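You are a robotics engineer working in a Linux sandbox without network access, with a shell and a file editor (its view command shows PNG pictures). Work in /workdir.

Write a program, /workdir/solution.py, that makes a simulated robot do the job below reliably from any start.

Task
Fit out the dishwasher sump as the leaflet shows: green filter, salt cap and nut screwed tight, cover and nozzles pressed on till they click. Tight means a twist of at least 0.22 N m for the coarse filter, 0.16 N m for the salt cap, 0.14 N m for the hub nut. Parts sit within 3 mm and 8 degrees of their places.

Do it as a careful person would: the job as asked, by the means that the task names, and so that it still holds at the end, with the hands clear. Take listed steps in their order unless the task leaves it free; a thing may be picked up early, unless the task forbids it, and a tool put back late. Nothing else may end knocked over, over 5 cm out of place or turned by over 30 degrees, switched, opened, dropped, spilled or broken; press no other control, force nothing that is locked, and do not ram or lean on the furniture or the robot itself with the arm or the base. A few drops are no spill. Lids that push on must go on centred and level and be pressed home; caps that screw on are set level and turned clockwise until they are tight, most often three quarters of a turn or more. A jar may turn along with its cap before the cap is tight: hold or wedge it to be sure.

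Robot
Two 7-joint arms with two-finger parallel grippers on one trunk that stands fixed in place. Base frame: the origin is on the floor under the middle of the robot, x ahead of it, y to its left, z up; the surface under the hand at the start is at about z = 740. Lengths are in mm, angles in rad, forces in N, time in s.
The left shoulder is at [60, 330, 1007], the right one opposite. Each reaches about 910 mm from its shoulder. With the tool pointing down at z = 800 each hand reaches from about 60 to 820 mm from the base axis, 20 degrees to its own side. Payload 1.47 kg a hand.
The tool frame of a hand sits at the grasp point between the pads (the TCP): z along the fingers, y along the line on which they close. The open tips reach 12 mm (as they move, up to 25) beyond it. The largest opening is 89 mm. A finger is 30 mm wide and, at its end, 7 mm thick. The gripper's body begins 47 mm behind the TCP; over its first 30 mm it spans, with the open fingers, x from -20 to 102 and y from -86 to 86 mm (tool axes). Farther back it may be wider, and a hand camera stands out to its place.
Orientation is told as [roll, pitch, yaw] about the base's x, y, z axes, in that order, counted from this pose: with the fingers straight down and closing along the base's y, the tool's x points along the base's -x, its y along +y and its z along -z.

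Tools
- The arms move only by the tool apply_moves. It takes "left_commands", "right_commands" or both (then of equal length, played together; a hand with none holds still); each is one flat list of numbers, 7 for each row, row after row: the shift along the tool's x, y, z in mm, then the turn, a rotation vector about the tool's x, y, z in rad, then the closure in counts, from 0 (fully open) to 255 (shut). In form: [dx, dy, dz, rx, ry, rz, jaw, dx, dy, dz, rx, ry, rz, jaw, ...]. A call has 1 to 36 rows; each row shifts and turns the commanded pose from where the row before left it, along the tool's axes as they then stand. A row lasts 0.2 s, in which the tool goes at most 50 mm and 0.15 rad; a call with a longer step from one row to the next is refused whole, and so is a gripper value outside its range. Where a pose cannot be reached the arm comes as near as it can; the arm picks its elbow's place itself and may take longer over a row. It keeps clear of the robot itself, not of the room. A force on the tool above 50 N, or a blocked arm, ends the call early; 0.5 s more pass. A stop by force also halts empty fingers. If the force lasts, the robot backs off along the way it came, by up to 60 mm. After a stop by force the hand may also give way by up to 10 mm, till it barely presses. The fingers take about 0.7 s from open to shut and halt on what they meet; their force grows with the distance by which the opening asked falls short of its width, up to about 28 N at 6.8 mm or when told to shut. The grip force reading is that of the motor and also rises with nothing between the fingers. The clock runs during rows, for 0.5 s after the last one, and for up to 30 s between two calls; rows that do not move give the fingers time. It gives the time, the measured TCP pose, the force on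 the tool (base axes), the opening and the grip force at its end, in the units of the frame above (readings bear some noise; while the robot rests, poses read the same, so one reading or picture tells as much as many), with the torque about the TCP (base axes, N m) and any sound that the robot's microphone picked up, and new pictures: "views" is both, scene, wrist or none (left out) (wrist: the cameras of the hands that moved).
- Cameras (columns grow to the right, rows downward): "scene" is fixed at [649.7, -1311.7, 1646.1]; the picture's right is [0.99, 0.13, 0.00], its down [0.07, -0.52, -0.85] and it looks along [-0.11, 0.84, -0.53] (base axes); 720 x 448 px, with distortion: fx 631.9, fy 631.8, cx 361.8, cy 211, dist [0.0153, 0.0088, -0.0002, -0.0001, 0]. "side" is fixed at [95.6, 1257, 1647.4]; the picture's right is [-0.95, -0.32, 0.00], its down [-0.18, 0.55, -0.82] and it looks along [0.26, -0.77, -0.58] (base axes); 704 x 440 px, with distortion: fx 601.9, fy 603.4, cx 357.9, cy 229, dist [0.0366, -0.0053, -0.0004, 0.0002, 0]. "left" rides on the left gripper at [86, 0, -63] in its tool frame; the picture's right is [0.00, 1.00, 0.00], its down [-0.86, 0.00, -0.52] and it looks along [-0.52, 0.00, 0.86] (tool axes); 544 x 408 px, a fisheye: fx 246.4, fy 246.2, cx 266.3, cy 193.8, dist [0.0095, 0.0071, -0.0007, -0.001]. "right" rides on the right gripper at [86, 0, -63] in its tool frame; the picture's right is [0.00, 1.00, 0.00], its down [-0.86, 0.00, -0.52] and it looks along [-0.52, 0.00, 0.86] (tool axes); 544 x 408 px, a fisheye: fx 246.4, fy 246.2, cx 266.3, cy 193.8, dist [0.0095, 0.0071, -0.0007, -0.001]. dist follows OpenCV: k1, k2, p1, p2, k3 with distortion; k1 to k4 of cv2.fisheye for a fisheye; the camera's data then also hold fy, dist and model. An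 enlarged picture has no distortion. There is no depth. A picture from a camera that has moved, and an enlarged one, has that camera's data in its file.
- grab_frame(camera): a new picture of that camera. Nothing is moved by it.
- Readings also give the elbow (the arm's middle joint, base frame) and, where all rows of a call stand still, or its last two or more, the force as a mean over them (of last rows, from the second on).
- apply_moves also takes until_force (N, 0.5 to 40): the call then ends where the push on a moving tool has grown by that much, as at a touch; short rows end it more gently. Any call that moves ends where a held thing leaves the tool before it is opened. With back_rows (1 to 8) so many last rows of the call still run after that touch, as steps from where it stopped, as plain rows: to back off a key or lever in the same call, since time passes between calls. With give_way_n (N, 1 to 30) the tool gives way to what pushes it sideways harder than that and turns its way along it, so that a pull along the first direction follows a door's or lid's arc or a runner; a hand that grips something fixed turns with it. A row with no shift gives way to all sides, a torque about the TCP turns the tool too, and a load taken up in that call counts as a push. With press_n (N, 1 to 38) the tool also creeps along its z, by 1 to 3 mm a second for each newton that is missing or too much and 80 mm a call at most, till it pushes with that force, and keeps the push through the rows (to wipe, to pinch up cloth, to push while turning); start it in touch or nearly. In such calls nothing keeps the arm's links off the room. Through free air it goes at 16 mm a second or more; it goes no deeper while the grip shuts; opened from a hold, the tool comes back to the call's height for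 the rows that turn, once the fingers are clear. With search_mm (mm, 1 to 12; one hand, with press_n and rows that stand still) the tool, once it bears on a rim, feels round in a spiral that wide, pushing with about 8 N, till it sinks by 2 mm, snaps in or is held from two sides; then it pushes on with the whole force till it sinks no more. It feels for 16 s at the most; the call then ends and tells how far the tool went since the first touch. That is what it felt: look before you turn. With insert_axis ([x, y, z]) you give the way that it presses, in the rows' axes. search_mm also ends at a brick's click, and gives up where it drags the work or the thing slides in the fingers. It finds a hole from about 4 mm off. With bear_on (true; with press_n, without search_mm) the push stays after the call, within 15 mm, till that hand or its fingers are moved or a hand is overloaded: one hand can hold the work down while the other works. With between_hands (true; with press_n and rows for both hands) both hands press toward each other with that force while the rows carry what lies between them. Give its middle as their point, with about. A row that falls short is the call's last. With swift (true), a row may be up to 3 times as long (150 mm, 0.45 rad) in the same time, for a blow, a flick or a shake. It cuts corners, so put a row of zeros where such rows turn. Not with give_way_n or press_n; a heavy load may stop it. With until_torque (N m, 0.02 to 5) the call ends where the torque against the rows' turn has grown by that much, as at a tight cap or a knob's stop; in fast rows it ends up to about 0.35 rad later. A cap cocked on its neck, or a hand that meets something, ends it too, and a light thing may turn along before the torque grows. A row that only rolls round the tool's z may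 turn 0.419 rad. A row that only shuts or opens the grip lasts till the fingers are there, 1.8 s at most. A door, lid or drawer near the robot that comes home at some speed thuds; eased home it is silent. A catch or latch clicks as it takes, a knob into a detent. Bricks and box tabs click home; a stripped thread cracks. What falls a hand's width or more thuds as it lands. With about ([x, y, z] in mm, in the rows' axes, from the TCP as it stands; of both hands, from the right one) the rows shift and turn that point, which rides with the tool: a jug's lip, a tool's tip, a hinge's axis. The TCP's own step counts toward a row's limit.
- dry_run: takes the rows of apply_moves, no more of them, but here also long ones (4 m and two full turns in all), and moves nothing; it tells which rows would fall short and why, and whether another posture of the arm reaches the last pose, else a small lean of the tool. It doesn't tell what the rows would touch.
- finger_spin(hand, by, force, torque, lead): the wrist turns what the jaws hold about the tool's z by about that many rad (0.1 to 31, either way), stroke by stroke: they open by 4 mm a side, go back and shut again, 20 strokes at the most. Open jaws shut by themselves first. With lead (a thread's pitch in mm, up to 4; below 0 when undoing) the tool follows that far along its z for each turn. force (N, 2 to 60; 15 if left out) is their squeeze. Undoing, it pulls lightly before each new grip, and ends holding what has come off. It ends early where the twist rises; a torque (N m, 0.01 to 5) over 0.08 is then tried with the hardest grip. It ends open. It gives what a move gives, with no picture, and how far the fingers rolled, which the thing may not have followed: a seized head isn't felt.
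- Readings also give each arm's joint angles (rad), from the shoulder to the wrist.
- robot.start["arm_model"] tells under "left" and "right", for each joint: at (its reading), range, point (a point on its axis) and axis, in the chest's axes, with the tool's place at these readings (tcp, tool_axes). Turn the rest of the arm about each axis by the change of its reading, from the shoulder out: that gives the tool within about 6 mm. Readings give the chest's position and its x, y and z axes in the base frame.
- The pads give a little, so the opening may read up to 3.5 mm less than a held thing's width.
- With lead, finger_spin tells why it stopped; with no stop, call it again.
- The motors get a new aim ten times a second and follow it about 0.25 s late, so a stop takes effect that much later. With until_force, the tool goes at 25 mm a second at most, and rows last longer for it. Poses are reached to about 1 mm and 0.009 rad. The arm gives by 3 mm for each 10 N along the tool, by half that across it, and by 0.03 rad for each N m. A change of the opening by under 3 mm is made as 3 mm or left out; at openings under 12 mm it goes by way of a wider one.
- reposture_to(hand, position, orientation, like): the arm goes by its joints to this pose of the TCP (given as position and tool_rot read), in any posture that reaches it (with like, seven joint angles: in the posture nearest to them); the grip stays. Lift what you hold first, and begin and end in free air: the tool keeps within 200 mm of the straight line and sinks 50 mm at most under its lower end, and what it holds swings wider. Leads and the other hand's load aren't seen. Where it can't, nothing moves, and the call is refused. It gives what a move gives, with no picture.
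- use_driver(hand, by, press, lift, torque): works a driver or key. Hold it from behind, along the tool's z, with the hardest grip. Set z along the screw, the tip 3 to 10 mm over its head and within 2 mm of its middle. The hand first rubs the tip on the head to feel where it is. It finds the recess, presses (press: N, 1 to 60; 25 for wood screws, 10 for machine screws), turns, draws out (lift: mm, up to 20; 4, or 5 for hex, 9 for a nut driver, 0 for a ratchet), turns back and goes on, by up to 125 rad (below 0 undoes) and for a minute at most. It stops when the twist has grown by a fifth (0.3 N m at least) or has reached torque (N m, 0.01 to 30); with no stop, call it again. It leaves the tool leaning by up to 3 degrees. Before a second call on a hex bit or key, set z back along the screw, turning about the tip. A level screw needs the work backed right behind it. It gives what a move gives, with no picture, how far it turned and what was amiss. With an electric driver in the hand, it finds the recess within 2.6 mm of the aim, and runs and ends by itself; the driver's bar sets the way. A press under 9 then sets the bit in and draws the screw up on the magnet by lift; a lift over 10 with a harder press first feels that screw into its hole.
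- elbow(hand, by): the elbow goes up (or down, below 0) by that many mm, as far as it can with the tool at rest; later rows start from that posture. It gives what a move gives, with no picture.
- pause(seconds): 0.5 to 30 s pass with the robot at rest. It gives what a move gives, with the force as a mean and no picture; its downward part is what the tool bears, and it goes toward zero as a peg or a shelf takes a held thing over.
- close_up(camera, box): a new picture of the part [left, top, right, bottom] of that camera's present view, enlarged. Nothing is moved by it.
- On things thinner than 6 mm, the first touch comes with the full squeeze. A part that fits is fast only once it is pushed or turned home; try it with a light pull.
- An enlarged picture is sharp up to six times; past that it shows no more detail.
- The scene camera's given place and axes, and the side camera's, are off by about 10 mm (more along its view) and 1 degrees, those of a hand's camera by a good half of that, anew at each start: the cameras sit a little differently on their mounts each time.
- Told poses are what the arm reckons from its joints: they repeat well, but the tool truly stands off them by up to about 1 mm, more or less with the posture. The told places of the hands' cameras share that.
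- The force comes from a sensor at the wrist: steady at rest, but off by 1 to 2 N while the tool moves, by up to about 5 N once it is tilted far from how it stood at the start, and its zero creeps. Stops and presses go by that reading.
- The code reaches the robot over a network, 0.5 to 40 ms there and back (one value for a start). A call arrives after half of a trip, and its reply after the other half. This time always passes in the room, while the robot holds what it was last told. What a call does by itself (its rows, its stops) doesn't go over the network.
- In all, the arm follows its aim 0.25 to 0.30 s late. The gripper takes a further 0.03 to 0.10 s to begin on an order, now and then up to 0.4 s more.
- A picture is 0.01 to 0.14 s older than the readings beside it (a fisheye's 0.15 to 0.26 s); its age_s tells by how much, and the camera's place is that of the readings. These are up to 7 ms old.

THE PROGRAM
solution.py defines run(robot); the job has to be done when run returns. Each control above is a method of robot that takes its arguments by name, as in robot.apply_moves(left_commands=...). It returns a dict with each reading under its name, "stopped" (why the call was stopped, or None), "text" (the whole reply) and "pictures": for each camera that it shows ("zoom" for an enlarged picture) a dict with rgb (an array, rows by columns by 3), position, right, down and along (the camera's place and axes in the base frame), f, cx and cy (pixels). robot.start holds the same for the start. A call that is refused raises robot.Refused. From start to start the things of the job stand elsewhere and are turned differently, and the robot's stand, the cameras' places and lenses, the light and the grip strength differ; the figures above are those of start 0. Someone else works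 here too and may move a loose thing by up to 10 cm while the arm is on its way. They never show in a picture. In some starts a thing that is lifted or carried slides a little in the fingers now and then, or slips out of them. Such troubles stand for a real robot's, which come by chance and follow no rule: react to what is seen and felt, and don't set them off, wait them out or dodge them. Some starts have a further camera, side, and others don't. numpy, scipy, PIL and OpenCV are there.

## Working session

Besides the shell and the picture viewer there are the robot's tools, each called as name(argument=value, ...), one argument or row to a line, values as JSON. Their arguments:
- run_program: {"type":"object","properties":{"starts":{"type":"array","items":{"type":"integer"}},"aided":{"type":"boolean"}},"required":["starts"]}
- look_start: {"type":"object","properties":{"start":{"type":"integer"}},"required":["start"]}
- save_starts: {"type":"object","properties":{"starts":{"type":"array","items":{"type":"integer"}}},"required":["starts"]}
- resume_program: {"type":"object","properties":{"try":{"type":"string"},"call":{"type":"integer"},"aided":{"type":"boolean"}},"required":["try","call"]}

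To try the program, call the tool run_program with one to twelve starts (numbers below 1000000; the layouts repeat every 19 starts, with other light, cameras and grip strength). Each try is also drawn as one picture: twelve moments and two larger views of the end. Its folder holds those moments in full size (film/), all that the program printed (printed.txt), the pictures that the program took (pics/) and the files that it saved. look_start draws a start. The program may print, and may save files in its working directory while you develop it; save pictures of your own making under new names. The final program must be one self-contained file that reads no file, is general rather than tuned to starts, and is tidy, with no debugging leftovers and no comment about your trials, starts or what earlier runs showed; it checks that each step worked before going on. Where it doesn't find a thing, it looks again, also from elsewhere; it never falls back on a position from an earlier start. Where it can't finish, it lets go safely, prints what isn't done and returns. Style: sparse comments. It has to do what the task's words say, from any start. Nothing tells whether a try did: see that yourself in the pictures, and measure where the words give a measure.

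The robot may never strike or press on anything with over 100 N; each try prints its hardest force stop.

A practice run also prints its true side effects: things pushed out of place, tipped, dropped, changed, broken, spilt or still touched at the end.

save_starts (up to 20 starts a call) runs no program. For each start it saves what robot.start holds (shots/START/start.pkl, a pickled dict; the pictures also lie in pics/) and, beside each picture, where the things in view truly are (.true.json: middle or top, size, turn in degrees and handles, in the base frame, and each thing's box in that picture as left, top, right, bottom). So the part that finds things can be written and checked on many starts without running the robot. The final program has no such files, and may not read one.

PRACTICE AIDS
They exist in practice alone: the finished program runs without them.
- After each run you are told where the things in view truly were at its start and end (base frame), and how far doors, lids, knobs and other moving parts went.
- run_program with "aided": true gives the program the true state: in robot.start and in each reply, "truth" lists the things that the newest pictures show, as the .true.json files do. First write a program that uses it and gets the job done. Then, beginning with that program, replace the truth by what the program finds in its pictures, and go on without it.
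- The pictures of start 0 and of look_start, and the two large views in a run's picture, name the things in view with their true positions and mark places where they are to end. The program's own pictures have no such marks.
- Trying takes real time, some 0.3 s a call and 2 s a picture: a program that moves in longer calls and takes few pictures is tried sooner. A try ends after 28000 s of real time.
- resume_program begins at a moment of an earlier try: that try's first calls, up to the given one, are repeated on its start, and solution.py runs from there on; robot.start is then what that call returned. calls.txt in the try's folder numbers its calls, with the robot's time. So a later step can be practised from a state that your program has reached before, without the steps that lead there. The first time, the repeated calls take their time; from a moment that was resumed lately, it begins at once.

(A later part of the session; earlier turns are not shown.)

run_program(
  starts=[193,194,195,196,197,198,199,200],
)

```text
start 193: the program ran to its end; ended at 2613 s after 1729 calls; force stops 0; side effects: none; picture: runs/069_start193/film.png
truly, at the start (base frame, mm): dishwasher sump middle [480.0, 80.0, 805.0], turned -89.0 degrees; pump impeller middle [312.0, 81.0, 750.0], turned 27.0 degrees; check valve middle [264.0, 424.0, 751.0], turned 103.0 degrees; sieve plate middle [555.0, 519.0, 757.0], turned 163.0 degrees; fine filter middle [424.0, 529.0, 774.0], turned 32.0 degrees; bearing ring middle [460.0, -255.0, 757.0], turned -90.0 degrees; spare spray arm middle [455.0, -413.0, 755.0], turned -42.0 degrees; pump cover middle [312.0, 294.0, 760.0], turned 70.0 degrees; coarse filter middle [481.0, 332.0, 778.0], turned -167.0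 degrees; salt cap middle [308.0, 182.0, 749.0], turned -163.0 degrees; hub nut middle [466.0, -95.0, 748.0], turned -76.0 degrees; orange nozzle middle [315.0, -136.0, 757.0], turned -107.0 degrees; teal nozzle middle [282.0, -33.0, 749.0], turned 29.0 degrees; teal nozzle middle [592.0, -50.0, 749.0], turned 86.0 degrees; teal nozzle middle [315.0, 18.0, 749.0], turned -29.0 degrees; teal nozzle middle [509.0, -224.0, 757.0], turned -168.0 degrees
truly, at the end (base frame, mm): dishwasher sump middle [480.0, 80.0, 805.0], turned -89.0 degrees; pump impeller middle [438.0, 43.0, 810.0], turned 39.0 degrees; check valve middle [438.0, -13.0, 804.0], turned 180.0 degrees; sieve plate middle [466.0, 134.0, 809.0], turned 91.0 degrees; fine filter middle [466.0, 135.0, 784.0], turned -38.0 degrees; bearing ring middle [540.0, 80.0, 842.0], turned 180.0 degrees; spare spray arm middle [455.0, -413.0, 755.0], turned -42.0 degrees; pump cover middle [438.0, 43.0, 813.0], turned 47.0 degrees; coarse filter middle [466.0, 135.0, 804.0], turned -93.0 degrees; salt cap middle [535.0, -1.0, 809.0], turned -55.0 degrees; hub nut middle [466.0, -95.0, 748.0], turned -76.0 degrees; orange nozzle middle [315.0, -136.0, 757.0], turned -107.0 degrees; teal nozzle middle [282.0, -33.0, 749.0], turned 29.0 degrees; teal nozzle middle [339.0, -61.0, 749.0], turned 0.0 degrees; teal nozzle middle [315.0, 18.0, 749.0], turned -29.0 degrees; teal nozzle middle [509.0, -224.0, 757.0], turned -168.0 degrees
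DROPPED impeller [438.  43. 810.]
Setback: the impeller slipped from the fingers.
The salt cap is tight at 0.26 N m.
DROPPED sieve plate [466. 135. 805.]
Setback: the sieve plate slipped from the fingers.
DROPPED coarse filter [467. 134. 818.]
Setback: the coarse filter slipped from the fingers.
The coarse filter is tight at 0.41 N m.
Setback: the bearing ring slipped from the fingers.
DROPPED bearing ring [540.  81. 851.]
Setback: the bearing ring slipped from the fingers.
Setback: the spray arm was not found.
Setback: the spray arm was not found.
Setback: the spray arm was not found.
Setback: the spray arm was not found.
Setback: the spray arm was not found.
Setback: the spray arm was not found.
Setback: the spray arm was not found.
Setback: the spray arm was not found.
Gave up: the spray arm was not found. Not done: spray arm, hub nut, teal nozzle, teal nozzle, teal nozzle, teal nozzle, orange nozzle, orange nozzle.

start 194: the program ran to its end; ended at 2265 s after 1644 calls; force stops 0; side effects: none; picture: runs/069_start194/film.png
truly, at the start (base frame, mm): dishwasher sump middle [648.0, -87.0, 805.0], turned 177.0 degrees; pump impeller middle [439.0, 283.0, 755.0], turned -3.0 degrees; check valve middle [468.0, -29.0, 754.0], turned -166.0 degrees; sieve plate middle [713.0, 146.0, 761.0], turned -13.0 degrees; fine filter middle [573.0, 345.0, 778.0], turned 39.0 degrees; bearing ring middle [630.0, -395.0, 757.0], turned -90.0 degrees; spare spray arm middle [619.0, -485.0, 756.0], turned 0.0 degrees; pump cover middle [439.0, 64.0, 752.0], turned -15.0 degrees; coarse filter middle [598.0, 220.0, 778.0], turned 70.0 degrees; salt cap middle [695.0, 352.0, 754.0], turned 46.0 degrees; hub nut middle [475.0, -576.0, 748.0], turned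 154.0 degrees; orange nozzle middle [444.0, -237.0, 749.0], turned 27.0 degrees; teal nozzle middle [441.0, -100.0, 749.0], turned 92.0 degrees; teal nozzle middle [654.0, -279.0, 757.0], turned -154.0 degrees; teal nozzle middle [483.0, -74.0, 749.0], turned -167.0 degrees; teal nozzle middle [413.0, -145.0, 749.0], turned -10.0 degrees
truly, at the end (base frame, mm): dishwasher sump middle [648.0, -87.0, 805.0], turned 177.0 degrees; pump impeller middle [615.0, -42.0, 810.0], turned -49.0 degrees; check valve middle [559.0, -38.0, 804.0], turned -169.0 degrees; sieve plate middle [704.0, -77.0, 809.0], turned -3.0 degrees; fine filter middle [704.0, -78.0, 784.0], turned -23.0 degrees; bearing ring middle [645.0, -147.0, 842.0], turned -70.0 degrees; spare spray arm middle [644.0, -147.0, 853.0], turned -47.0 degrees; pump cover middle [615.0, -42.0, 813.0], turned -11.0 degrees; coarse filter middle [704.0, -77.0, 804.0], turned 176.0 degrees; salt cap middle [563.0, -136.0, 809.0], turned 149.0 degrees; hub nut middle [645.0, -147.0, 870.0], turned 24.0 degrees; orange nozzle middle [524.0, -231.0, 749.0], turned -92.0 degrees; teal nozzle middle [521.0, -619.0, 749.0], turned -59.0 degrees; teal nozzle middle [578.0, -601.0, 749.0], turned -149.0 degrees; teal nozzle middle [682.0, -187.0, 863.0], turned -149.0 degrees; teal nozzle middle [593.0, -170.0, 749.0], turned -78.0 degrees
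DROPPED check valve [559. -39. 797.]
Setback: the check valve slipped from the fingers.
DROPPED pump cover [615. -43. 807.]
Setback: the pump cover slipped from the fingers.
The salt cap is tight at 0.29 N m.
DROPPED fine filter [704. -77. 756.]
Setback: the fine filter slipped from the fingers.
The coarse filter is tight at 0.46 N m.
DROPPED spray arm [ 644. -148.  850.]
Setback: the spray arm slipped from the fingers.
The hub nut is tight at 0.24 N m.
DROPPED teal nozzle [ 593. -146.  866.]
Setback: the teal nozzle slipped from the fingers.
Setback: the teal nozzle was not found.
Setback: the teal nozzle was not found.
Setback: the teal nozzle does not sit on its place.
Setback: the teal nozzle does not sit on its place.
Setback: the teal nozzle was not found.
Setback: no way was found to take the teal nozzle.
Setback: no way was found to take the teal nozzle.
Gave up: no way was found to take the teal nozzle. Not done: teal nozzle, teal nozzle, teal nozzle, orange nozzle, orange nozzle.

start 195: the program ran to its end; ended at 1803 s after 1361 calls; force stops 0; side effects: none; picture: runs/069_start195/film.png
truly, at the start (base frame, mm): dishwasher sump middle [398.0, -78.0, 805.0], turned -90.0 degrees; pump impeller middle [576.0, -69.0, 750.0], turned 153.0 degrees; check valve middle [468.0, -235.0, 754.0], turned 6.0 degrees; sieve plate middle [582.0, 318.0, 759.0], turned 35.0 degrees; fine filter middle [419.0, 428.0, 770.0], turned 2.0 degrees; bearing ring middle [417.0, -443.0, 757.0], turned -89.0 degrees; spare spray arm middle [395.0, -612.0, 753.0], turned -166.0 degrees; pump cover middle [296.0, 165.0, 760.0], turned 19.0 degrees; coarse filter middle [354.0, 244.0, 778.0], turned -20.0 degrees; salt cap middle [263.0, 361.0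, 757.0], turned 174.0 degrees; hub nut middle [258.0, -308.0, 753.0], turned 127.0 degrees; orange nozzle middle [244.0, -201.0, 749.0], turned 161.0 degrees; teal nozzle middle [212.0, -366.0, 749.0], turned 141.0 degrees; teal nozzle middle [417.0, -520.0, 757.0], turned 48.0 degrees; teal nozzle middle [361.0, -246.0, 749.0], turned -1.0 degrees; teal nozzle middle [267.0, -102.0, 749.0], turned 8.0 degrees
truly, at the end (base frame, mm): dishwasher sump middle [398.0, -78.0, 805.0], turned -90.0 degrees; pump impeller middle [356.0, -115.0, 810.0], turned 165.0 degrees; check valve middle [356.0, -170.0, 804.0], turned 23.0 degrees; sieve plate middle [385.0, -23.0, 809.0], turned 90.0 degrees; fine filter middle [385.0, -24.0, 784.0], turned -54.0 degrees; bearing ring middle [459.0, -78.0, 842.0], turned -35.0 degrees; spare spray arm middle [459.0, -78.0, 853.0], turned -90.0 degrees; pump cover middle [356.0, -114.0, 813.0], turned -12.0 degrees; coarse filter middle [385.0, -23.0, 804.0], turned 90.0 degrees; salt cap middle [453.0, -160.0, 809.0], turned -56.0 degrees; hub nut middle [458.0, -78.0, 870.0], turned -36.0 degrees; orange nozzle middle [458.0, 57.0, 863.0], turned 91.0 degrees; teal nozzle middle [459.0, 17.0, 863.0], turned -26.0 degrees; teal nozzle middle [459.0, -172.0, 863.0], turned 9.0 degrees; teal nozzle middle [459.0, -133.0, 863.0], turned 167.0 degrees; teal nozzle middle [459.0, -23.0, 863.0], turned -147.0 degrees
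DROPPED check valve [ 357. -172.  802.]
Setback: the check valve slipped from the fingers.
DROPPED pump cover [ 355. -115.  805.]
Setback: the pump cover slipped from the fingers.
The salt cap is tight at 0.26 N m.
DROPPED sieve plate [385. -23. 810.]
Setback: the sieve plate slipped from the fingers.
DROPPED fine filter [386. -24. 793.]
Setback: the fine filter slipped from the fingers.
DROPPED coarse filter [384. -24. 778.]
Setback: the coarse filter slipped from the fingers.
The coarse filter is tight at 0.45 N m.
DROPPED spray arm [457. -79. 871.]
Setback: the spray arm slipped from the fingers.
The hub nut is tight at 0.25 N m.

start 196: the program ran to its end; ended at 1689 s after 1168 calls; force stops 0; side effects: none; picture: runs/069_start196/film.png
truly, at the start (base frame, mm): dishwasher sump middle [440.0, -11.0, 805.0], turned 85.0 degrees; pump impeller middle [471.0, 487.0, 756.0], turned 67.0 degrees; check valve middle [361.0, 217.0, 762.0], turned 139.0 degrees; sieve plate middle [492.0, 381.0, 764.0], turned -87.0 degrees; fine filter middle [288.0, 180.0, 774.0], turned 97.0 degrees; bearing ring middle [427.0, -297.0, 757.0], turned -89.0 degrees; spare spray arm middle [373.0, -450.0, 755.0], turned 142.0 degrees; pump cover middle [267.0, 67.0, 752.0], turned -143.0 degrees; coarse filter middle [381.0, 376.0, 778.0], turned -53.0 degrees; salt cap middle [240.0, 284.0, 757.0], turned 134.0 degrees; hub nut middle [253.0, -5.0, 748.0], turned -72.0 degrees; orange nozzle middle [383.0, -237.0, 757.0], turned -110.0 degrees; teal nozzle middle [314.0, -303.0, 757.0], turned 48.0 degrees; teal nozzle middle [263.0, -251.0, 757.0], turned 159.0 degrees; teal nozzle middle [479.0, -255.0, 757.0], turned -118.0 degrees; teal nozzle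 middle [520.0, -206.0, 757.0], turned 162.0 degrees
truly, at the end (base frame, mm): dishwasher sump middle [440.0, -11.0, 805.0], turned 85.0 degrees; pump impeller middle [486.0, 22.0, 810.0], turned -26.0 degrees; check valve middle [491.0, 77.0, 804.0], turned 130.0 degrees; sieve plate middle [449.0, -66.0, 809.0], turned -95.0 degrees; fine filter middle [449.0, -67.0, 784.0], turned 65.0 degrees; bearing ring middle [380.0, -6.0, 842.0], turned -49.0 degrees; spare spray arm middle [380.0, -6.0, 853.0], turned -128.0 degrees; pump cover middle [486.0, 22.0, 813.0], turned -125.0 degrees; coarse filter middle [449.0, -66.0, 804.0], turned -97.0 degrees; salt cap middle [393.0, 76.0, 809.0], turned -24.0 degrees; hub nut middle [380.0, -6.0, 870.0], turned 97.0 degrees; orange nozzle middle [399.0, -220.0, 757.0], turned -178.0 degrees; teal nozzle middle [318.0, -302.0, 757.0], turned 11.0 degrees; teal nozzle middle [262.0, -248.0, 757.0], turned 114.0 degrees; teal nozzle middle [501.0, -242.0, 757.0], turned -59.0 degrees; teal nozzle middle [346.0, -52.0, 869.0], turned 96.0 degrees
DROPPED check valve [491.  78. 790.]
Setback: the check valve slipped from the fingers.
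DROPPED impeller [486.  22. 811.]
Setback: the impeller slipped from the fingers.
The salt cap is tight at 0.29 N m.
DROPPED sieve plate [449. -67. 803.]
Setback: the sieve plate slipped from the fingers.
DROPPED coarse filter [449. -66. 813.]
Setback: the coarse filter slipped from the fingers.
The coarse filter is tight at 0.50 N m.
DROPPED hub nut [381.  -5. 871.]
Setback: the hub nut slipped from the fingers.
The hub nut is tight at 0.23 N m.
DROPPED teal nozzle [376. -57. 865.]
Setback: the teal nozzle slipped from the fingers.
Setback: no way was found to take the teal nozzle.
Setback: no way was found to take the teal nozzle.
Setback: no way was found to take the teal nozzle.
Setback: no way was found to take the teal nozzle.
Setback: no way was found to take the teal nozzle.
Setback: no way was found to take the teal nozzle.
Setback: no way was found to take the teal nozzle.
Gave up: no way was found to take the teal nozzle. Not done: teal nozzle, teal nozzle, teal nozzle, teal nozzle, orange nozzle, orange nozzle.

start 197: the program ran to its end; ended at 2012 s after 1533 calls; force stops 0; side effects: none; picture: runs/069_start197/film.png
truly, at the start (base frame, mm): dishwasher sump middle [606.0, 50.0, 805.0], turned 91.0 degrees; pump impeller middle [595.0, 298.0, 758.0], turned -17.0 degrees; check valve middle [664.0, 232.0, 754.0], turned 5.0 degrees; sieve plate middle [705.0, 449.0, 764.0], turned 76.0 degrees; fine filter middle [538.0, 539.0, 778.0], turned -95.0 degrees; bearing ring middle [610.0, -255.0, 757.0], turned -90.0 degrees; spare spray arm middle [671.0, -345.0, 756.0], turned -6.0 degrees; pump cover middle [440.0, 449.0, 758.0], turned -34.0 degrees; coarse filter middle [587.0, 404.0, 778.0], turned -96.0 degrees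; salt cap middle [520.0, 336.0, 757.0], turned 83.0 degrees; hub nut middle [743.0, 118.0, 748.0], turned -84.0 degrees; orange nozzle middle [571.0, -439.0, 749.0], turned 123.0 degrees; teal nozzle middle [608.0, -151.0, 757.0], turned 148.0 degrees; teal nozzle middle [744.0, -109.0, 749.0], turned -14.0 degrees; teal nozzle middle [523.0, -412.0, 749.0], turned 103.0 degrees; teal nozzle middle [403.0, -272.0, 749.0], turned -180.0 degrees
truly, at the end (base frame, mm): dishwasher sump middle [605.0, 50.0, 805.0], turned 91.0 degrees; pump impeller middle [648.0, 86.0, 810.0], turned -36.0 degrees; check valve middle [646.0, 142.0, 804.0], turned -5.0 degrees; sieve plate middle [620.0, -6.0, 809.0], turned 91.0 degrees; fine filter middle [620.0, -6.0, 784.0], turned -149.0 degrees; bearing ring middle [546.0, 48.0, 842.0], turned -62.0 degrees; spare spray arm middle [545.0, 48.0, 853.0], turned 91.0 degrees; pump cover middle [648.0, 86.0, 813.0], turned -93.0 degrees; coarse filter middle [620.0, -5.0, 804.0], turned -90.0 degrees; salt cap middle [550.0, 130.0, 809.0], turned -110.0 degrees; hub nut middle [545.0, 48.0, 870.0], turned -31.0 degrees; orange nozzle middle [548.0, -87.0, 863.0], turned -94.0 degrees; teal nozzle middle [544.0, 103.0, 863.0], turned -162.0 degrees; teal nozzle middle [546.0, -7.0, 863.0], turned 153.0 degrees; teal nozzle middle [547.0, -47.0, 863.0], turned -5.0 degrees; teal nozzle middle [543.0, 143.0, 863.0], turned 163.0 degrees
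DROPPED impeller [648.  86. 811.]
Setback: the impeller slipped from the fingers.
DROPPED pump cover [649.  86. 817.]
Setback: the pump cover slipped from the fingers.
DROPPED salt cap [550. 131. 806.]
Setback: the salt cap slipped from the fingers.
The salt cap is tight at 0.25 N m.
DROPPED sieve plate [620.  -6. 805.]
Setback: the sieve plate slipped from the fingers.
DROPPED fine filter [620.  -6. 764.]
Setback: the fine filter slipped from the fingers.
The coarse filter is tight at 0.52 N m.
DROPPED spray arm [546.  47. 867.]
Setback: the spray arm slipped from the fingers.
The hub nut is tight at 0.25 N m.
DROPPED teal nozzle [546. -44. 869.]
Setback: the teal nozzle slipped from the fingers.

start 198: the program ran to its end; ended at 1683 s after 1317 calls; force stops 0; side effects: none; picture: runs/069_start198/film.png
truly, at the start (base frame, mm): dishwasher sump middle [470.0, 61.0, 805.0], turned -30.0 degrees; pump impeller middle [464.0, 265.0, 758.0], turned 159.0 degrees; check valve middle [278.0, 89.0, 754.0], turned -99.0 degrees; sieve plate middle [656.0, 372.0, 754.0], turned 54.0 degrees; fine filter middle [393.0, 577.0, 770.0], turned -76.0 degrees; bearing ring middle [463.0, -274.0, 757.0], turned -87.0 degrees; spare spray arm middle [442.0, -405.0, 756.0], turned -7.0 degrees; pump cover middle [281.0, 257.0, 757.0], turned -165.0 degrees; coarse filter middle [430.0, 375.0, 778.0], turned -90.0 degrees; salt cap middle [306.0, 480.0, 757.0], turned -166.0 degrees; hub nut middle [492.0, -164.0, 756.0], turned 153.0 degrees; orange nozzle middle [367.0, -142.0, 749.0], turned 178.0 degrees; teal nozzle middle [258.0, -183.0, 749.0], turned 26.0 degrees; teal nozzle middle [343.0, -227.0, 757.0], turned -162.0 degrees; teal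 nozzle middle [264.0, -257.0, 749.0], turned 123.0 degrees; teal nozzle middle [257.0, -39.0, 749.0], turned -32.0 degrees
truly, at the end (base frame, mm): dishwasher sump middle [470.0, 61.0, 805.0], turned -29.0 degrees; pump impeller middle [481.0, 6.0, 810.0], turned 131.0 degrees; check valve middle [529.0, -22.0, 804.0], turned -87.0 degrees; sieve plate middle [416.0, 76.0, 809.0], turned -29.0 degrees; fine filter middle [416.0, 76.0, 784.0], turned -148.0 degrees; bearing ring middle [499.0, 114.0, 842.0], turned -52.0 degrees; spare spray arm middle [499.0, 113.0, 853.0], turned -29.0 degrees; pump cover middle [480.0, 6.0, 813.0], turned 157.0 degrees; coarse filter middle [415.0, 77.0, 804.0], turned -31.0 degrees; salt cap middle [568.0, 68.0, 809.0], turned -43.0 degrees; hub nut middle [499.0, 113.0, 870.0], turned 5.0 degrees; orange nozzle middle [381.0, 178.0, 863.0], turned 79.0 degrees; teal nozzle middle [416.0, 159.0, 863.0], turned 48.0 degrees; teal nozzle middle [547.0, 87.0, 863.0], turned 133.0 degrees; teal nozzle middle [582.0, 68.0, 863.0], turned 93.0 degrees; teal nozzle middle [451.0, 140.0, 863.0], turned 57.0 degrees
DROPPED check valve [528. -22. 791.]
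Setback: the check valve slipped from the fingers.
DROPPED pump cover [479.   5. 807.]
Setback: the pump cover slipped from the fingers.
The salt cap is tight at 0.26 N m.
DROPPED sieve plate [416.  76. 813.]
Setback: the sieve plate slipped from the fingers.
DROPPED fine filter [416.  76. 794.]
Setback: the fine filter slipped from the fingers.
The coarse filter is tight at 0.72 N m.
DROPPED spray arm [499. 114. 849.]
Setback: the spray arm slipped from the fingers.
DROPPED hub nut [499. 114. 870.]
Setback: the hub nut slipped from the fingers.
The hub nut is tight at 0.25 N m.

start 199: the program ran to its end; ended at 1768 s after 1442 calls; force stops 0; side effects: none; picture: runs/069_start199/film.png
truly, at the start (base frame, mm): dishwasher sump middle [527.0, 148.0, 805.0], turned -91.0 degrees; pump impeller middle [632.0, 320.0, 758.0], turned -99.0 degrees; check valve middle [469.0, 315.0, 762.0], turned -139.0 degrees; sieve plate middle [677.0, 499.0, 757.0], turned -97.0 degrees; fine filter middle [475.0, 576.0, 776.0], turned 67.0 degrees; bearing ring middle [524.0, -200.0, 757.0], turned -90.0 degrees; spare spray arm middle [602.0, -412.0, 748.0], turned 169.0 degrees; pump cover middle [380.0, 366.0, 760.0], turned -145.0 degrees; coarse filter middle [444.0, 452.0, 778.0], turned -94.0 degrees; salt cap middle [353.0, 479.0, 757.0], turned 119.0 degrees; hub nut middle [431.0, -25.0, 748.0], turned 24.0 degrees; orange nozzle middle [342.0, -202.0, 749.0], turned 179.0 degrees; teal nozzle middle [367.0, 65.0, 749.0], turned 112.0 degrees; teal nozzle middle [365.0, 28.0, 749.0], turned -92.0 degrees; teal nozzle middle [488.0, -156.0, 757.0], turned -171.0 degrees; teal nozzle middle [448.0, -265.0, 757.0], turned -157.0 degrees
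truly, at the end (base frame, mm): dishwasher sump middle [528.0, 148.0, 805.0], turned -91.0 degrees; pump impeller middle [484.0, 113.0, 810.0], turned -114.0 degrees; check valve middle [483.0, 56.0, 804.0], turned -170.0 degrees; sieve plate middle [516.0, 204.0, 809.0], turned 89.0 degrees; fine filter middle [516.0, 204.0, 784.0], turned 7.0 degrees; bearing ring middle [588.0, 146.0, 842.0], turned -56.0 degrees; spare spray arm middle [588.0, 146.0, 853.0], turned -91.0 degrees; pump cover middle [484.0, 113.0, 813.0], turned -179.0 degrees; coarse filter middle [516.0, 203.0, 804.0], turned -94.0 degrees; salt cap middle [580.0, 65.0, 809.0], turned -118.0 degrees; hub nut middle [588.0, 147.0, 870.0], turned -128.0 degrees; orange nozzle middle [590.0, 281.0, 863.0], turned 108.0 degrees; teal nozzle middle [587.0, 92.0, 863.0], turned -169.0 degrees; teal nozzle middle [589.0, 201.0, 863.0], turned 98.0 degrees; teal nozzle middle [587.0, 52.0, 863.0], turned -140.0 degrees; teal nozzle middle [589.0, 241.0, 863.0], turned 135.0 degrees
DROPPED check valve [482.  57. 802.]
Setback: the check valve slipped from the fingers.
DROPPED impeller [483. 113. 810.]
Setback: the impeller slipped from the fingers.
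DROPPED pump cover [483. 113. 800.]
Setback: the pump cover slipped from the fingers.
The salt cap is tight at 0.24 N m.
DROPPED fine filter [516. 204. 784.]
Setback: the fine filter slipped from the fingers.
DROPPED coarse filter [516. 203. 792.]
Setback: the coarse filter slipped from the fingers.
The coarse filter is tight at 0.73 N m.
DROPPED spray arm [587. 146. 852.]
Setback: the spray arm slipped from the fingers.
The hub nut is tight at 0.33 N m.
DROPPED teal nozzle [585.  95. 867.]
Setback: the teal nozzle slipped from the fingers.
Setback: the teal nozzle does not sit on its place.
Setback: the teal nozzle does not sit on its place.

start 200: the program ran to its end; ended at 1903 s after 1444 calls; force stops 0; side effects: none; picture: runs/069_start200/film.png
truly, at the start (base frame, mm): dishwasher sump middle [475.0, -26.0, 805.0], turned -5.0 degrees; pump impeller middle [685.0, 194.0, 750.0], turned 170.0 degrees; check valve middle [533.0, 177.0, 762.0], turned 11.0 degrees; sieve plate middle [441.0, 384.0, 757.0], turned -29.0 degrees; fine filter middle [302.0, 412.0, 775.0], turned 109.0 degrees; bearing ring middle [481.0, -338.0, 757.0], turned -89.0 degrees; spare spray arm middle [472.0, -428.0, 756.0], turned 1.0 degrees; pump cover middle [569.0, 301.0, 760.0], turned -149.0 degrees; coarse filter middle [419.0, 260.0, 778.0], turned -93.0 degrees; salt cap middle [268.0, 262.0, 755.0], turned 120.0 degrees; hub nut middle [299.0, -156.0, 748.0], turned -162.0 degrees; orange nozzle middle [573.0, -260.0, 757.0], turned 19.0 degrees; teal nozzle middle [291.0, -33.0, 749.0], turned 122.0 degrees; teal nozzle middle [440.0, -528.0, 749.0], turned 61.0 degrees; teal nozzle middle [546.0, -515.0, 749.0], turned -16.0 degrees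; teal nozzle middle [561.0, -366.0, 757.0], turned -124.0 degrees
truly, at the end (base frame, mm): dishwasher sump middle [475.0, -26.0, 805.0], turned -5.0 degrees; pump impeller middle [507.0, -71.0, 810.0], turned 134.0 degrees; check valve middle [563.0, -76.0, 804.0], turned -13.0 degrees; sieve plate middle [419.0, -33.0, 809.0], turned 175.0 degrees; fine filter middle [420.0, -34.0, 784.0], turned -89.0 degrees; bearing ring middle [480.0, 34.0, 842.0], turned -44.0 degrees; spare spray arm middle [480.0, 34.0, 853.0], turned -5.0 degrees; pump cover middle [507.0, -72.0, 813.0], turned 174.0 degrees; coarse filter middle [419.0, -33.0, 804.0], turned -7.0 degrees; salt cap middle [562.0, 21.0, 809.0], turned -100.0 degrees; hub nut middle [481.0, 34.0, 870.0], turned 46.0 degrees; orange nozzle middle [346.0, 46.0, 864.0], turned 163.0 degrees; teal nozzle middle [535.0, 29.0, 863.0], turned 68.0 degrees; teal nozzle middle [575.0, 26.0, 863.0], turned -99.0 degrees; teal nozzle middle [386.0, 43.0, 863.0], turned 20.0 degrees; teal nozzle middle [426.0, 39.0, 863.0], turned -113.0 degrees
DROPPED check valve [563. -77. 798.]
Setback: the check valve slipped from the fingers.
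DROPPED salt cap [562.  21. 814.]
Setback: the salt cap slipped from the fingers.
The salt cap is tight at 0.26 N m.
DROPPED sieve plate [419. -33. 813.]
Setback: the sieve plate slipped from the fingers.
Setback: the coarse filter is no longer where it was.
DROPPED coarse filter [420. -34. 798.]
Setback: the coarse filter slipped from the fingers.
The coarse filter is tight at 0.59 N m.
DROPPED bearing ring [482.  34. 848.]
Setback: the bearing ring slipped from the fingers.
The hub nut is tight at 0.36 N m.
Setback: the orange nozzle does not sit on its place.
```

```bash
cd /workdir; grep -n "spray arm" runs/069_start193/log.txt | cut -c1-190 | head -70
```

```text
72: 108  149.2     fit#9 spot spray arm v [9, 10, 14] score 0.89 [ 455.3  -411.27  747.34] tilt 4.3>-74 yaw 138.2 moved [-0.54  0.15  7.32] [4.16 1.18 0.26]
920: 874 1154.5 ===== spray arm cpu 143
930: 874 1154.5 > study right spray arm
935: 882 1170.4     fit#168 pin_down spray arm v [163, 164] score 0.50 [ 455.32 -411.34  746.28] tilt 3.3>-84 yaw 138.1 moved [-0.1   0.05 -1.05] [-0.84 -0.87 -0.09]
936: 882 1170.4     fit#169 pin_down spray arm v [163, 164] score 0.50 [ 455.32 -411.34  746.28] tilt 3.3>-85 yaw 138.1 moved [-0.1   0.05 -1.05] [-0.84 -0.87 -0.09]
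937: 882 1170.4     fit#170 pin_down spray arm v [163, 164] score 0.50 [ 455.32 -411.34  746.28] tilt 3.3>-84 yaw 138.1 moved [-0.1   0.05 -1.05] [-0.84 -0.87 -0.09]
939: 882 1170.4 > search spray arm
942: 888 1177.0     fit#171 spot spray arm v [166, 165] score 0.88 [ 454.98 -411.53  746.25] tilt 2.8>-73 yaw 138.2 moved [1.09 2.1  6.25] [2.67 0.79 0.32]
943: 888 1177.0     fit#172 spot spray arm v [165, 166] score 0.26 [ 367.31 -334.6   756.15] tilt 6.3>-138 yaw 147.7 moved [ 2.65 -3.19  8.1 ] [ 4.2  -4.74  0.75]
944: 888 1177.0     fit#173 spot spray arm v [166, 165] score 0.16 [ 380.39 -532.23  747.85] tilt 9.9>-85 yaw 175.8 moved [0.51 2.4  7.73] [ 9.88  1.01 -1.21]
945: 888 1177.0 > study right spray arm
948: 894 1195.4     fit#174 pin_down spray arm v [167, 168] score 0.39 [ 455.08 -411.64  746.6 ] tilt 2.8>-77 yaw 138.2 moved [ 0.08 -0.12  0.35] [ 0.06 -0.15 -0.05]
949: 894 1195.4     fit#175 pin_down spray arm v [167, 168] score 0.39 [ 455.08 -411.64  746.6 ] tilt 2.8>-77 yaw 138.2 moved [ 0.08 -0.12  0.35] [ 0.06 -0.15 -0.05]
950: 894 1195.4     fit#176 pin_down spray arm v [167, 168] score 0.39 [ 455.08 -411.64  746.6 ] tilt 2.8>-77 yaw 138.2 moved [ 0.08 -0.12  0.35] [ 0.06 -0.15 -0.05]
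977: 953 1266.2     fit#177 spot spray arm v [178, 179, 182] score 0.78 [ 455.64 -410.78  746.75] tilt 4.7>-88 yaw 138.2 moved [-0.34  0.57  6.73] [4.67 0.13 0.28]
978: 953 1266.2     fit#178 spot spray arm v [178, 179] score 0.25 [ 406.3  -527.37  748.66] tilt 10.2>-73 yaw -0.2 moved [ 2.71 -0.72  8.54] [ 9.77  2.98 -0.42]
979: 953 1266.2     fit#179 spot spray arm v [179, 178, 180] score 0.23 [ 548.17 -489.79  750.54] tilt 4.1>133 yaw 143.6 moved [-0.22  0.62 10.52] [-2.98 -2.77  1.15]
980: 953 1266.2     fit#180 spot spray arm v [183, 182] score 0.29 [ 360.05 -337.    756.27] tilt 14.3>42 yaw 143.6 moved [-2.5  -1.67  8.03] [-9.5  10.67  1.52]
981: 953 1266.2     fit#181 spot spray arm v [186, 185, 181] score 0.19 [ 638.27 -136.71  734.65] tilt 10.4>178 yaw 85.8 moved [-3.17 -0.64 -5.48] [ -0.09 -10.39  -3.87]
982: 953 1266.2     fit#182 spot spray arm v [169, 170] score 0.23 [442.92 477.42 758.24] tilt 11.7>101 yaw -0.8 moved [ 0.6  -2.99 10.08] [-11.48  -2.42  -1.03]
983: 953 1266.2     fit#183 spot spray arm v [169, 174] score 0.06 [269.96 377.7  737.25] tilt 15.1>1 yaw 94.3 moved [-3.95  3.72 -3.03] [-0.11 15.14  0.22]
984: 953 1266.2     fit#184 spot spray arm v [178] score 0.27 [ 280.8  -526.32  738.72] tilt 3.0>144 yaw 176.8 moved [-3.54 -4.08 -1.29] [-1.72 -2.41 -0.13]
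985: 953 1266.2     fit#185 spot spray arm v [182, 181, 186] score 0.28 [ 589.41 -279.22  743.09] tilt 13.9>15 yaw 88.4 moved [-2.74  1.29 -5.14] [-3.87 13.39 -1.7 ]
986: 953 1266.2     fit#186 spot spray arm v [185, 184, 182] score 0.19 [ 458.55 -151.67  752.5 ] tilt 4.6>61 yaw 3.8 moved [-1.14  0.89  4.47] [-4.08  2.23 -0.71]
987: 953 1266.2     fit#187 spot spray arm v [175, 176, 184] score 0.24 [405.95  66.72 741.68] tilt 11.6>171 yaw 85.4 moved [2.37 0.98 1.51] [ -1.91 -11.4    0.48]
988: 953 1266.2     fit#188 spot spray arm v [177] score 0.41 [874.08 212.03 741.02] tilt 6.4>-24 yaw 170.2 moved [-3.11  1.66  0.97] [2.77 5.78 2.41]
989: 953 1266.2     fit#189 spot spray arm v [176, 177] score 0.31 [553.85  83.84 844.26] tilt 6.1>-17 yaw 90.6 moved [-1.33 -0.41  8.89] [ 1.69  5.86 -1.26]
990: 953 1266.2     fit#190 spot spray arm v [175, 176] score 0.40 [418.05  93.08 799.85] tilt 7.2>154 yaw 89.7 moved [-0.86 -0.48 -0.2 ] [-3.21 -6.5   0.26]
991: 953 1266.2     fit#191 spot spray arm v [176, 177] score 0.33 [561.46 112.71 798.97] tilt 19.1>20 yaw 94.0 moved [-2.08  3.6  -1.45] [-6.67 17.88 -1.07]
992: 953 1266.2     fit#192 spot spray arm v [185, 184, 176] score 0.17 [445.96 -32.54 793.06] tilt 6.2>-56 yaw 2.9 moved [-1.55  2.74 -6.97] [5.18 3.44 0.42]
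993: 953 1266.2 > study right spray arm
996: 959 1289.7     fit#193 pin_down spray arm v [187, 188] score 0.52 [ 454.84 -411.87  746.15] tilt 2.4>-39 yaw 138.2 moved [-0.55 -0.65 -0.58] [-3.14  1.76  0.11]
997: 959 1289.7     fit#194 pin_down spray arm v [187, 188] score 0.52 [ 454.84 -411.87  746.15] tilt 2.4>-39 yaw 138.2 moved [-0.55 -0.65 -0.58] [-3.14  1.76  0.11]
998: 959 1289.7     fit#195 pin_down spray arm v [187, 188] score 0.52 [ 454.84 -411.87  746.15] tilt 2.4>-39 yaw 138.2 moved [-0.55 -0.65 -0.58] [-3.14  1.76  0.11]
1000: 959 1289.7 > study left spray arm
1006: 968 1307.9     fit#196 pin_down spray arm v [189, 190] score 0.07 [871.   212.37 741.36] tilt 5.0>-78 yaw 171.0 moved [-3.75  0.03  0.36] [ 2.27 -4.86  0.58]
1007: 968 1307.9     fit#197 pin_down spray arm v [189, 190] score 0.07 [872.32 209.24 743.51] tilt 10.5>41 yaw 171.7 moved [-1.48 -1.47  2.41] [-9.26  2.18  2.52]
1008: 968 1307.9     fit#198 pin_down spray arm v [189, 190] score 0.08 [869.36 209.31 747.54] tilt 9.2>101 yaw 169.3 moved [-5.76 -1.09  6.47] [-11.73  -7.58  -0.66]
1010: 968 1307.9 > study left spray arm
1013: 974 1315.1     fit#199 pin_down spray arm v [191, 192] score 0.17 [423.89  94.95 805.49] tilt 20.3>171 yaw 89.6 moved [4.01 1.89 5.21] [ -0.24 -13.47   0.69]
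1014: 974 1315.1     fit#200 pin_down spray arm v [191, 192] score 0.15 [421.81  96.82 798.64] tilt 13.3>158 yaw 89.6 moved [ 2.96  4.   -1.36] [-1.93 -5.78  0.35]
1015: 974 1315.1     fit#201 pin_down spray arm v [191, 192] score 0.21 [424.08  99.8  804.79] tilt 2.9>-105 yaw 86.9 moved [6.84 5.89 4.99] [ 6.14  5.76 -2.81]
1017: 974 1315.1   ! SETBACK in search the spray arm was not found
1023: 980 1324.0 > look_on_place spray arm
1024: 980 1324.0 > search spray arm
1029: 988 1337.7     fit#203 spot spray arm v [196, 195] score 0.89 [ 454.92 -411.45  745.92] tilt 2.5>-45 yaw 138.2 moved [-0.83  2.31  5.91] [1.79 1.8  0.35]
1030: 988 1337.7     fit#204 spot spray arm v [196, 195] score 0.27 [ 540.53 -502.05  744.57] tilt 4.9>28 yaw 130.3 moved [ 1.13 -1.72  4.54] [-2.34  4.28 -0.66]
1031: 988 1337.7     fit#205 spot spray arm v [195, 196] score 0.32 [ 368.95 -324.31  744.59] tilt 3.1>51 yaw 130.6 moved [-2.78  4.02 -3.42] [-2.4   1.93 -0.42]
1032: 988 1337.7 > study right spray arm
1035: 994 1356.8     fit#206 pin_down spray arm v [197, 198] score 0.45 [ 455.17 -411.81  746.45] tilt 2.6>-65 yaw 138.1 moved [ 0.15 -0.45  0.53] [ 0.6  -0.71 -0.15]
1036: 994 1356.8     fit#207 pin_down spray arm v [197, 198] score 0.45 [ 455.17 -411.81  746.45] tilt 2.6>-65 yaw 138.1 moved [ 0.15 -0.45  0.53] [ 0.59 -0.7  -0.15]
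1037: 994 1356.8     fit#208 pin_down spray arm v [197, 198] score 0.45 [ 455.17 -411.81  746.45] tilt 2.6>-65 yaw 138.1 moved [ 0.15 -0.45  0.53] [ 0.59 -0.7  -0.15]
1039: 994 1356.8 > study right spray arm
1042:1000 1365.6     fit#209 pin_down spray arm v [199, 200] score 0.13 [ 370.51 -323.99  747.07] tilt 4.5>-127 yaw 130.5 moved [ 0.92 -0.51  2.46] [ 6.   -4.63 -0.08]
1043:1000 1365.6     fit#210 pin_down spray arm v [199, 200] score 0.13 [ 370.51 -323.99  747.07] tilt 4.5>-127 yaw 130.5 moved [ 0.92 -0.51  2.46] [ 6.   -4.63 -0.08]
1044:1000 1365.6     fit#211 pin_down spray arm v [199, 200] score 0.13 [ 370.51 -323.99  747.07] tilt 4.5>-127 yaw 130.5 moved [ 0.92 -0.51  2.46] [ 6.   -4.63 -0.08]
1071:1059 1448.3     fit#212 spot spray arm v [211, 215, 214] score 0.86 [ 454.86 -411.12  744.78] tilt 3.8>-86 yaw 138.5 moved [-1.11  0.36  4.77] [3.79 0.21 0.58]
1072:1059 1448.3     fit#213 spot spray arm v [211, 212, 210] score 0.23 [ 543.09 -493.32  735.33] tilt 3.5>111 yaw 143.0 moved [-3.08 -0.87 -4.69] [-3.26 -1.23  0.49]
1073:1059 1448.3     fit#214 spot spray arm v [215, 214, 210] score 0.26 [ 368.15 -327.53  751.95] tilt 10.0>-139 yaw 132.2 moved [1.1  1.55 3.82] [ 6.69 -7.45 -1.02]
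1074:1059 1448.3     fit#215 spot spray arm v [201, 206] score 0.09 [269.72 416.06 734.9 ] tilt 6.2>57 yaw 95.2 moved [-1.8   0.79 -5.15] [-5.12  3.55  3.12]
1075:1059 1448.3     fit#216 spot spray arm v [210] score 0.20 [ 266.29 -479.77  745.49] tilt 7.1>-83 yaw 88.2 moved [-1.6   5.25  5.43] [ 7.    0.9  -1.31]
1076:1059 1448.3     fit#217 spot spray arm v [218, 214, 217] score 0.18 [ 640.49 -182.02  747.32] tilt 18.4>-167 yaw 85.1 moved [-1.96  1.4   6.92] [  4.77 -17.75  -3.11]
1077:1059 1448.3     fit#218 spot spray arm v [209] score 0.33 [881.29 174.82 745.85] tilt 12.6>-104 yaw 145.7 moved [ 0.87 -0.86  5.66] [12.04 -3.58  5.03]
1078:1059 1448.3     fit#219 spot spray arm v [210, 211] score 0.22 [ 395.04 -534.    751.29] tilt 10.7>-101 yaw 3.2 moved [-1.26  2.54 11.15] [10.51 -2.22  1.13]
1079:1059 1448.3     fit#220 spot spray arm v [214, 213, 218] score 0.28 [ 590.02 -298.72  745.63] tilt 13.1>-5 yaw 87.3 moved [-2.18  1.13 -2.57] [ 0.86 13.08 -2.27]
1080:1059 1448.3     fit#221 spot spray arm v [201] score 0.13 [274.49 537.86 742.95] tilt 5.1>99 yaw 88.1 moved [0.38 2.56 2.92] [-5.01 -0.77  0.79]
1081:1059 1448.3     fit#222 spot spray arm v [202, 201, 206] score 0.19 [463.44 485.96 749.08] tilt 11.3>94 yaw 0.3 moved [ 3.32 -0.48  0.92] [-11.24  -0.78   0.24]
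1082:1059 1448.3     fit#223 spot spray arm v [206, 207] score 0.03 [271.73 291.52 731.5 ] tilt 11.0>85 yaw 89.9 moved [-0.15 -2.97 -8.65] [-10.93   0.68  -2.1 ]
1083:1059 1448.3     fit#224 spot spray arm v [208, 209] score 0.18 [548.63  77.27 848.1 ] tilt 11.2>11 yaw 97.1 moved [ 0.15 -2.45  2.31] [-1.99 10.98  0.58]
1084:1059 1448.3     fit#225 spot spray arm v [208, 207] score 0.37 [427.02  89.91 811.9 ] tilt 9.1>171 yaw 89.5 moved [1.77 2.11 9.84] [-1.41 -9.   -0.05]
```

View /workdir/runs/069_start193/film.png

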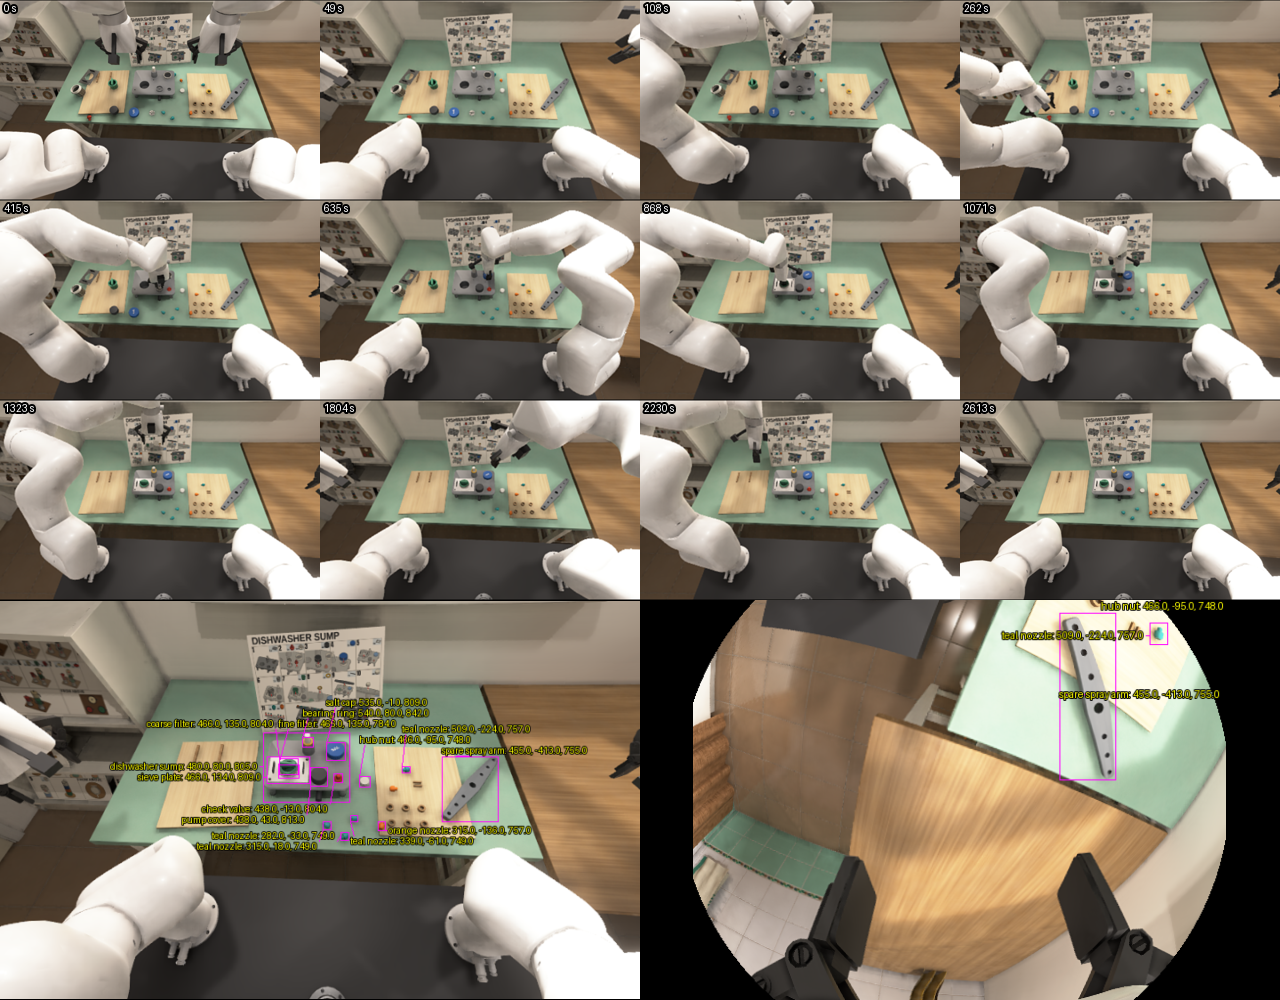

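```bash
cd /workdir; ./py dev/ov.py 069_start193 /tmp/o.png -c 2 -s 600 168 174; cat src/c_vision.py; grep -n "LIKELY\|SURE\|SEEN" src/a_geom.py src/b_parts.py src/c_vision.py | head
```

```text
# ---------------------------------------------------------------- fitting shapes to pictures

# ln(green / red), ln(green / blue) and their spread
COLOURS = {"red": (-0.9, 0.3, 0.22), "orange": (-0.5, 0.65, 0.14), "yellow": (-0.11, 0.68, 0.12),
           "wood": (-0.1, 0.29, 0.1), "grey": (-0.03, 0.07, 0.065), "mint": (0.125, 0.165, 0.06),
           "green": (0.43, 0.22, 0.12), "teal": (0.75, 0.05, 0.14), "blue": (0.45, -0.35, 0.16)}

# search widths of a fine fit in mm; the agreement of a thing that is seen; the scores of a likely and of a sure find
FINE, SEEN, LIKELY, SURE = (1.5, 1, 0.7, 0.5, 0.4, 0.3, 0.3), 0.28, 0.56, 0.9


def chroma(rgb):
    tones = np.log(cv2.GaussianBlur(rgb.astype(np.float32), (0, 0), 1.0) + 8)
    return tones[..., 1:2] - tones[..., ::2]


def table_tone(views):
    """The table's colour in these pictures: that of the greenest wide area."""
    tones = np.concatenate([chroma(view.rgb)[::6, ::6].reshape(-1, 2) for view in views])
    low, high = np.percentile(tones[:, 0], [70, 90])
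    return np.median(tones[(tones[:, 0] >= low) & (tones[:, 0] <= high)], 0).tolist()


def colour_shares(rgb, table):
    """How surely (0 to 255) each pixel has each colour, once the cast that shows on the table is taken out."""
    a, b = np.moveaxis(chroma(rgb) - np.float32(table) + np.float32(COLOURS["mint"][:2]), -1, 0)
    odds = {name: (1 + ((a - p) ** 2 + (b - q) ** 2) / (2 * s) ** 2) ** -4 for name, (p, q, s) in COLOURS.items()}
    total = sum(odds.values())
    return {name: (255 * odd / total + 0.5).astype(np.uint8) for name, odd in odds.items()}


class View:
    """An enlarged hand-camera picture; `blinds` are the (shape, pose) of things that may stand in its way."""

    def __init__(self, picture, tool, lens, blinds):
        self.tool, self.lens, self.blinds = tool, lens, blinds
        self.f, self.centre = picture["f"], np.array([picture["cx"], picture["cy"]])
        self.rgb = np.ascontiguousarray(picture["rgb"])
        self.size = np.array(self.rgb.shape[1::-1])

    @property
    def camera(self):
        return self.tool @ self.lens.mount

    def shares(self):
        return colour_shares(self.rgb, self.lens.table)

    def project(self, points):
        q = self.camera.local(points)
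        return self.f * q[..., :2] / np.maximum(q[..., 2:], 1.0) + self.centre

    def rays(self, pixels):
        q = (np.asarray(pixels, float) - self.centre) / self.f
        return unit(np.concatenate([q, np.ones_like(q[..., :1])], -1) @ self.camera.R.T)

    def at_height(self, pixels, z):
        rays, eye = self.rays(pixels), self.camera.p
        return eye + rays * (z - eye[2]) / np.minimum(rays[..., 2:], -1e-3)

    def shows(self, points):
        pixels = self.project(points)
        seen = (pixels > 4).all(1) & (pixels < self.size - 5).all(1)
        for shape, pose in self.blinds:
            if seen.any():
                seen[seen] = ~shape.hides(pose.local(points[seen]), pose.local(self.camera.p))
        return seen

    def edges(self, shape, pose):
        points, tangents = shape.edges(pose.local(self.camera.p))
        seen = self.shows(pose(points))
        return points[seen], tangents[seen]

    def screen(self, kind, pose):
        """Points on a screen through a thing, from its middle; which lie in its outline; how surely each has its colour."""
        centre, eye = pose(kind.shape.centre), self.camera.p
        span = np.linspace(-1, 1, 22) * (kind.shape.radius + 4)
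        points = centre + np.array(list(itertools.product(span, span, [0]))) @ swing(Z, centre - eye).T
        points = points[self.shows(points)]
        inside = np.isfinite(kind.shape.first_hit(pose.local(eye), unit(points - eye) @ pose.R))
        share = self.shares[kind.colour][tuple(np.rint(self.project(points)).astype(int).T[::-1])] / 255
        return points - centre, inside, share

    def overlap(self, kind, pose):
        """How well the kind's outline covers the pixels of its colour round about, from 0 to 1."""
        points, inside, share = self.screen(kind, pose)
        return float(share @ inside / (np.maximum(share, inside).sum() + 1)) if len(points) >= 30 else 0.0

    @functools.lru_cache(12)
    def tones(self, stride):
        return cv2.GaussianBlur(16 * np.sqrt(self.rgb.astype(np.float32) + 8), (0, 0), 0.75 * stride)

    def sample(self, pixels, stride):
        return cv2.remap(self.tones(stride), pixels.astype(np.float32), None, cv2.INTER_LINEAR, borderMode=cv2.BORDER_REPLICATE)

    def match(self, points, tangents, spread):
        """For each edge point: the way to the likeliest edge in the picture, in mm, and how sure that is."""
        camera = self.camera
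        q, t = camera.local(points), tangents @ camera.R
        flat = q[:, :2] / q[:, 2:]
        along = unit(t[:, :2] - flat * t[:, 2:])
        across = along[:, ::-1] * [1, -1]
        slope = np.c_[across, -(across * flat).sum(1)] * self.f / q[:, 2:]
        scale = np.linalg.norm(slope, axis=1)
        span = 2.5 * spread * scale.mean()
        stride = 1 if span < 14 else 2 if span < 36 else 4
        steps = np.arange(-int(max(4, span / stride)) - 2, int(max(4, span / stride)) + 3) * stride
        line = (self.f * flat + self.centre)[:, None] + steps[:, None] * across[:, None]
        profile = sum(self.sample(line + k * stride * along[:, None], stride) for k in (-2, 0, 2)) / 3
        rise = np.linalg.norm(profile[:, 2:] - profile[:, :-2], axis=2) / 2
        before, here, after = rise[:, :-2], rise[:, 1:-1], rise[:, 2:]
        finer = np.clip(0.5 * (before - after) / np.minimum(before - 2 * here + after, -1e-6), -0.5, 0.5)
        offsets = (steps[2:-2] + stride * finer) / scale[:, None]
        belief = ((here >= before) & (here > after)) * here ** 2 / (here ** 2 + 16) * np.exp(-(offsets / spread) ** 2 / 2)
        best = np.arange(len(points)), belief.argmax(1)
        return offsets[best], belief[best], (slope / scale[:, None]) @ camera.R.T


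def doubt(shift, twist, axes=np.eye(3)):
    """The information in a pose that is known to within these mm and rad along the given axes."""
    both = np.kron(np.eye(2), axes)
    return both @ np.diag(1 / np.r_[np.broadcast_to(shift, 3), np.broadcast_to(twist, 3)] ** 2) @ both.T


def fit(shape, pose, views, spreads, known=None, guess=None, lens=None):
    """Moves a shape onto its edges in the views, and with `lens` the camera's mount too: (pose, agreement)."""
    known, guess = doubt(30, 0.6) if known is None else known, guess or pose
    drawn, agreement = None, 0.0
    for spread in spreads:
        centre = pose(shape.centre)
        if drawn is None or norm(centre - drawn(shape.centre)) > 3 or norm(turn_of(pose.R @ drawn.R.T)) > 0.04:
            drawn, edges = pose, [view.edges(shape, pose) for view in views]
        H, b = np.eye(12), np.zeros(12)
        H[:6, :6] = known
        b[:6] = known @ np.r_[guess(shape.centre) - centre, turn_of(guess.R @ pose.R.T)]
        if lens:
            back = lens.mount.inv() @ lens.told
            H[6:, 6:] = doubt(6, 0.012)
            b[6:] = H[6:, 6:] @ np.r_[back.p, turn_of(back.R)]
        beliefs = []
        for view, (points, tangents) in zip(views, edges):
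            if len(points) < 8:
                continue
            points = pose(points)
            offsets, belief, normals = view.match(points, tangents @ pose.R.T, spread)
            J = np.c_[normals, np.cross(points - centre, normals), np.zeros((len(points), 6))]
            if lens:
                inner = normals @ view.camera.R
                J[:, 6:] = -np.c_[inner, np.cross(view.camera.local(points), inner)]
            weights = belief * min(1, 60 / len(points)) / (0.4 * spread) ** 2
            H += J.T @ (J * weights[:, None])
            b += J.T @ (weights * offsets)
            beliefs.append(belief)
        if not beliefs:
            return pose, 0.0
        step = np.linalg.solve(H, b)
        pose = pose.turned(turn(step[3:6]), centre) + step[:3]
        if lens:
            lens.mount = lens.mount @ Pose(step[6:9], turn(step[9:]))
        agreement = float(np.concatenate(beliefs).mean())
    return pose, agreement
src/c_vision.py:11:FINE, SEEN, LIKELY, SURE = (1.5, 1, 0.7, 0.5, 0.4, 0.3, 0.3), 0.28, 0.56, 0.9
```

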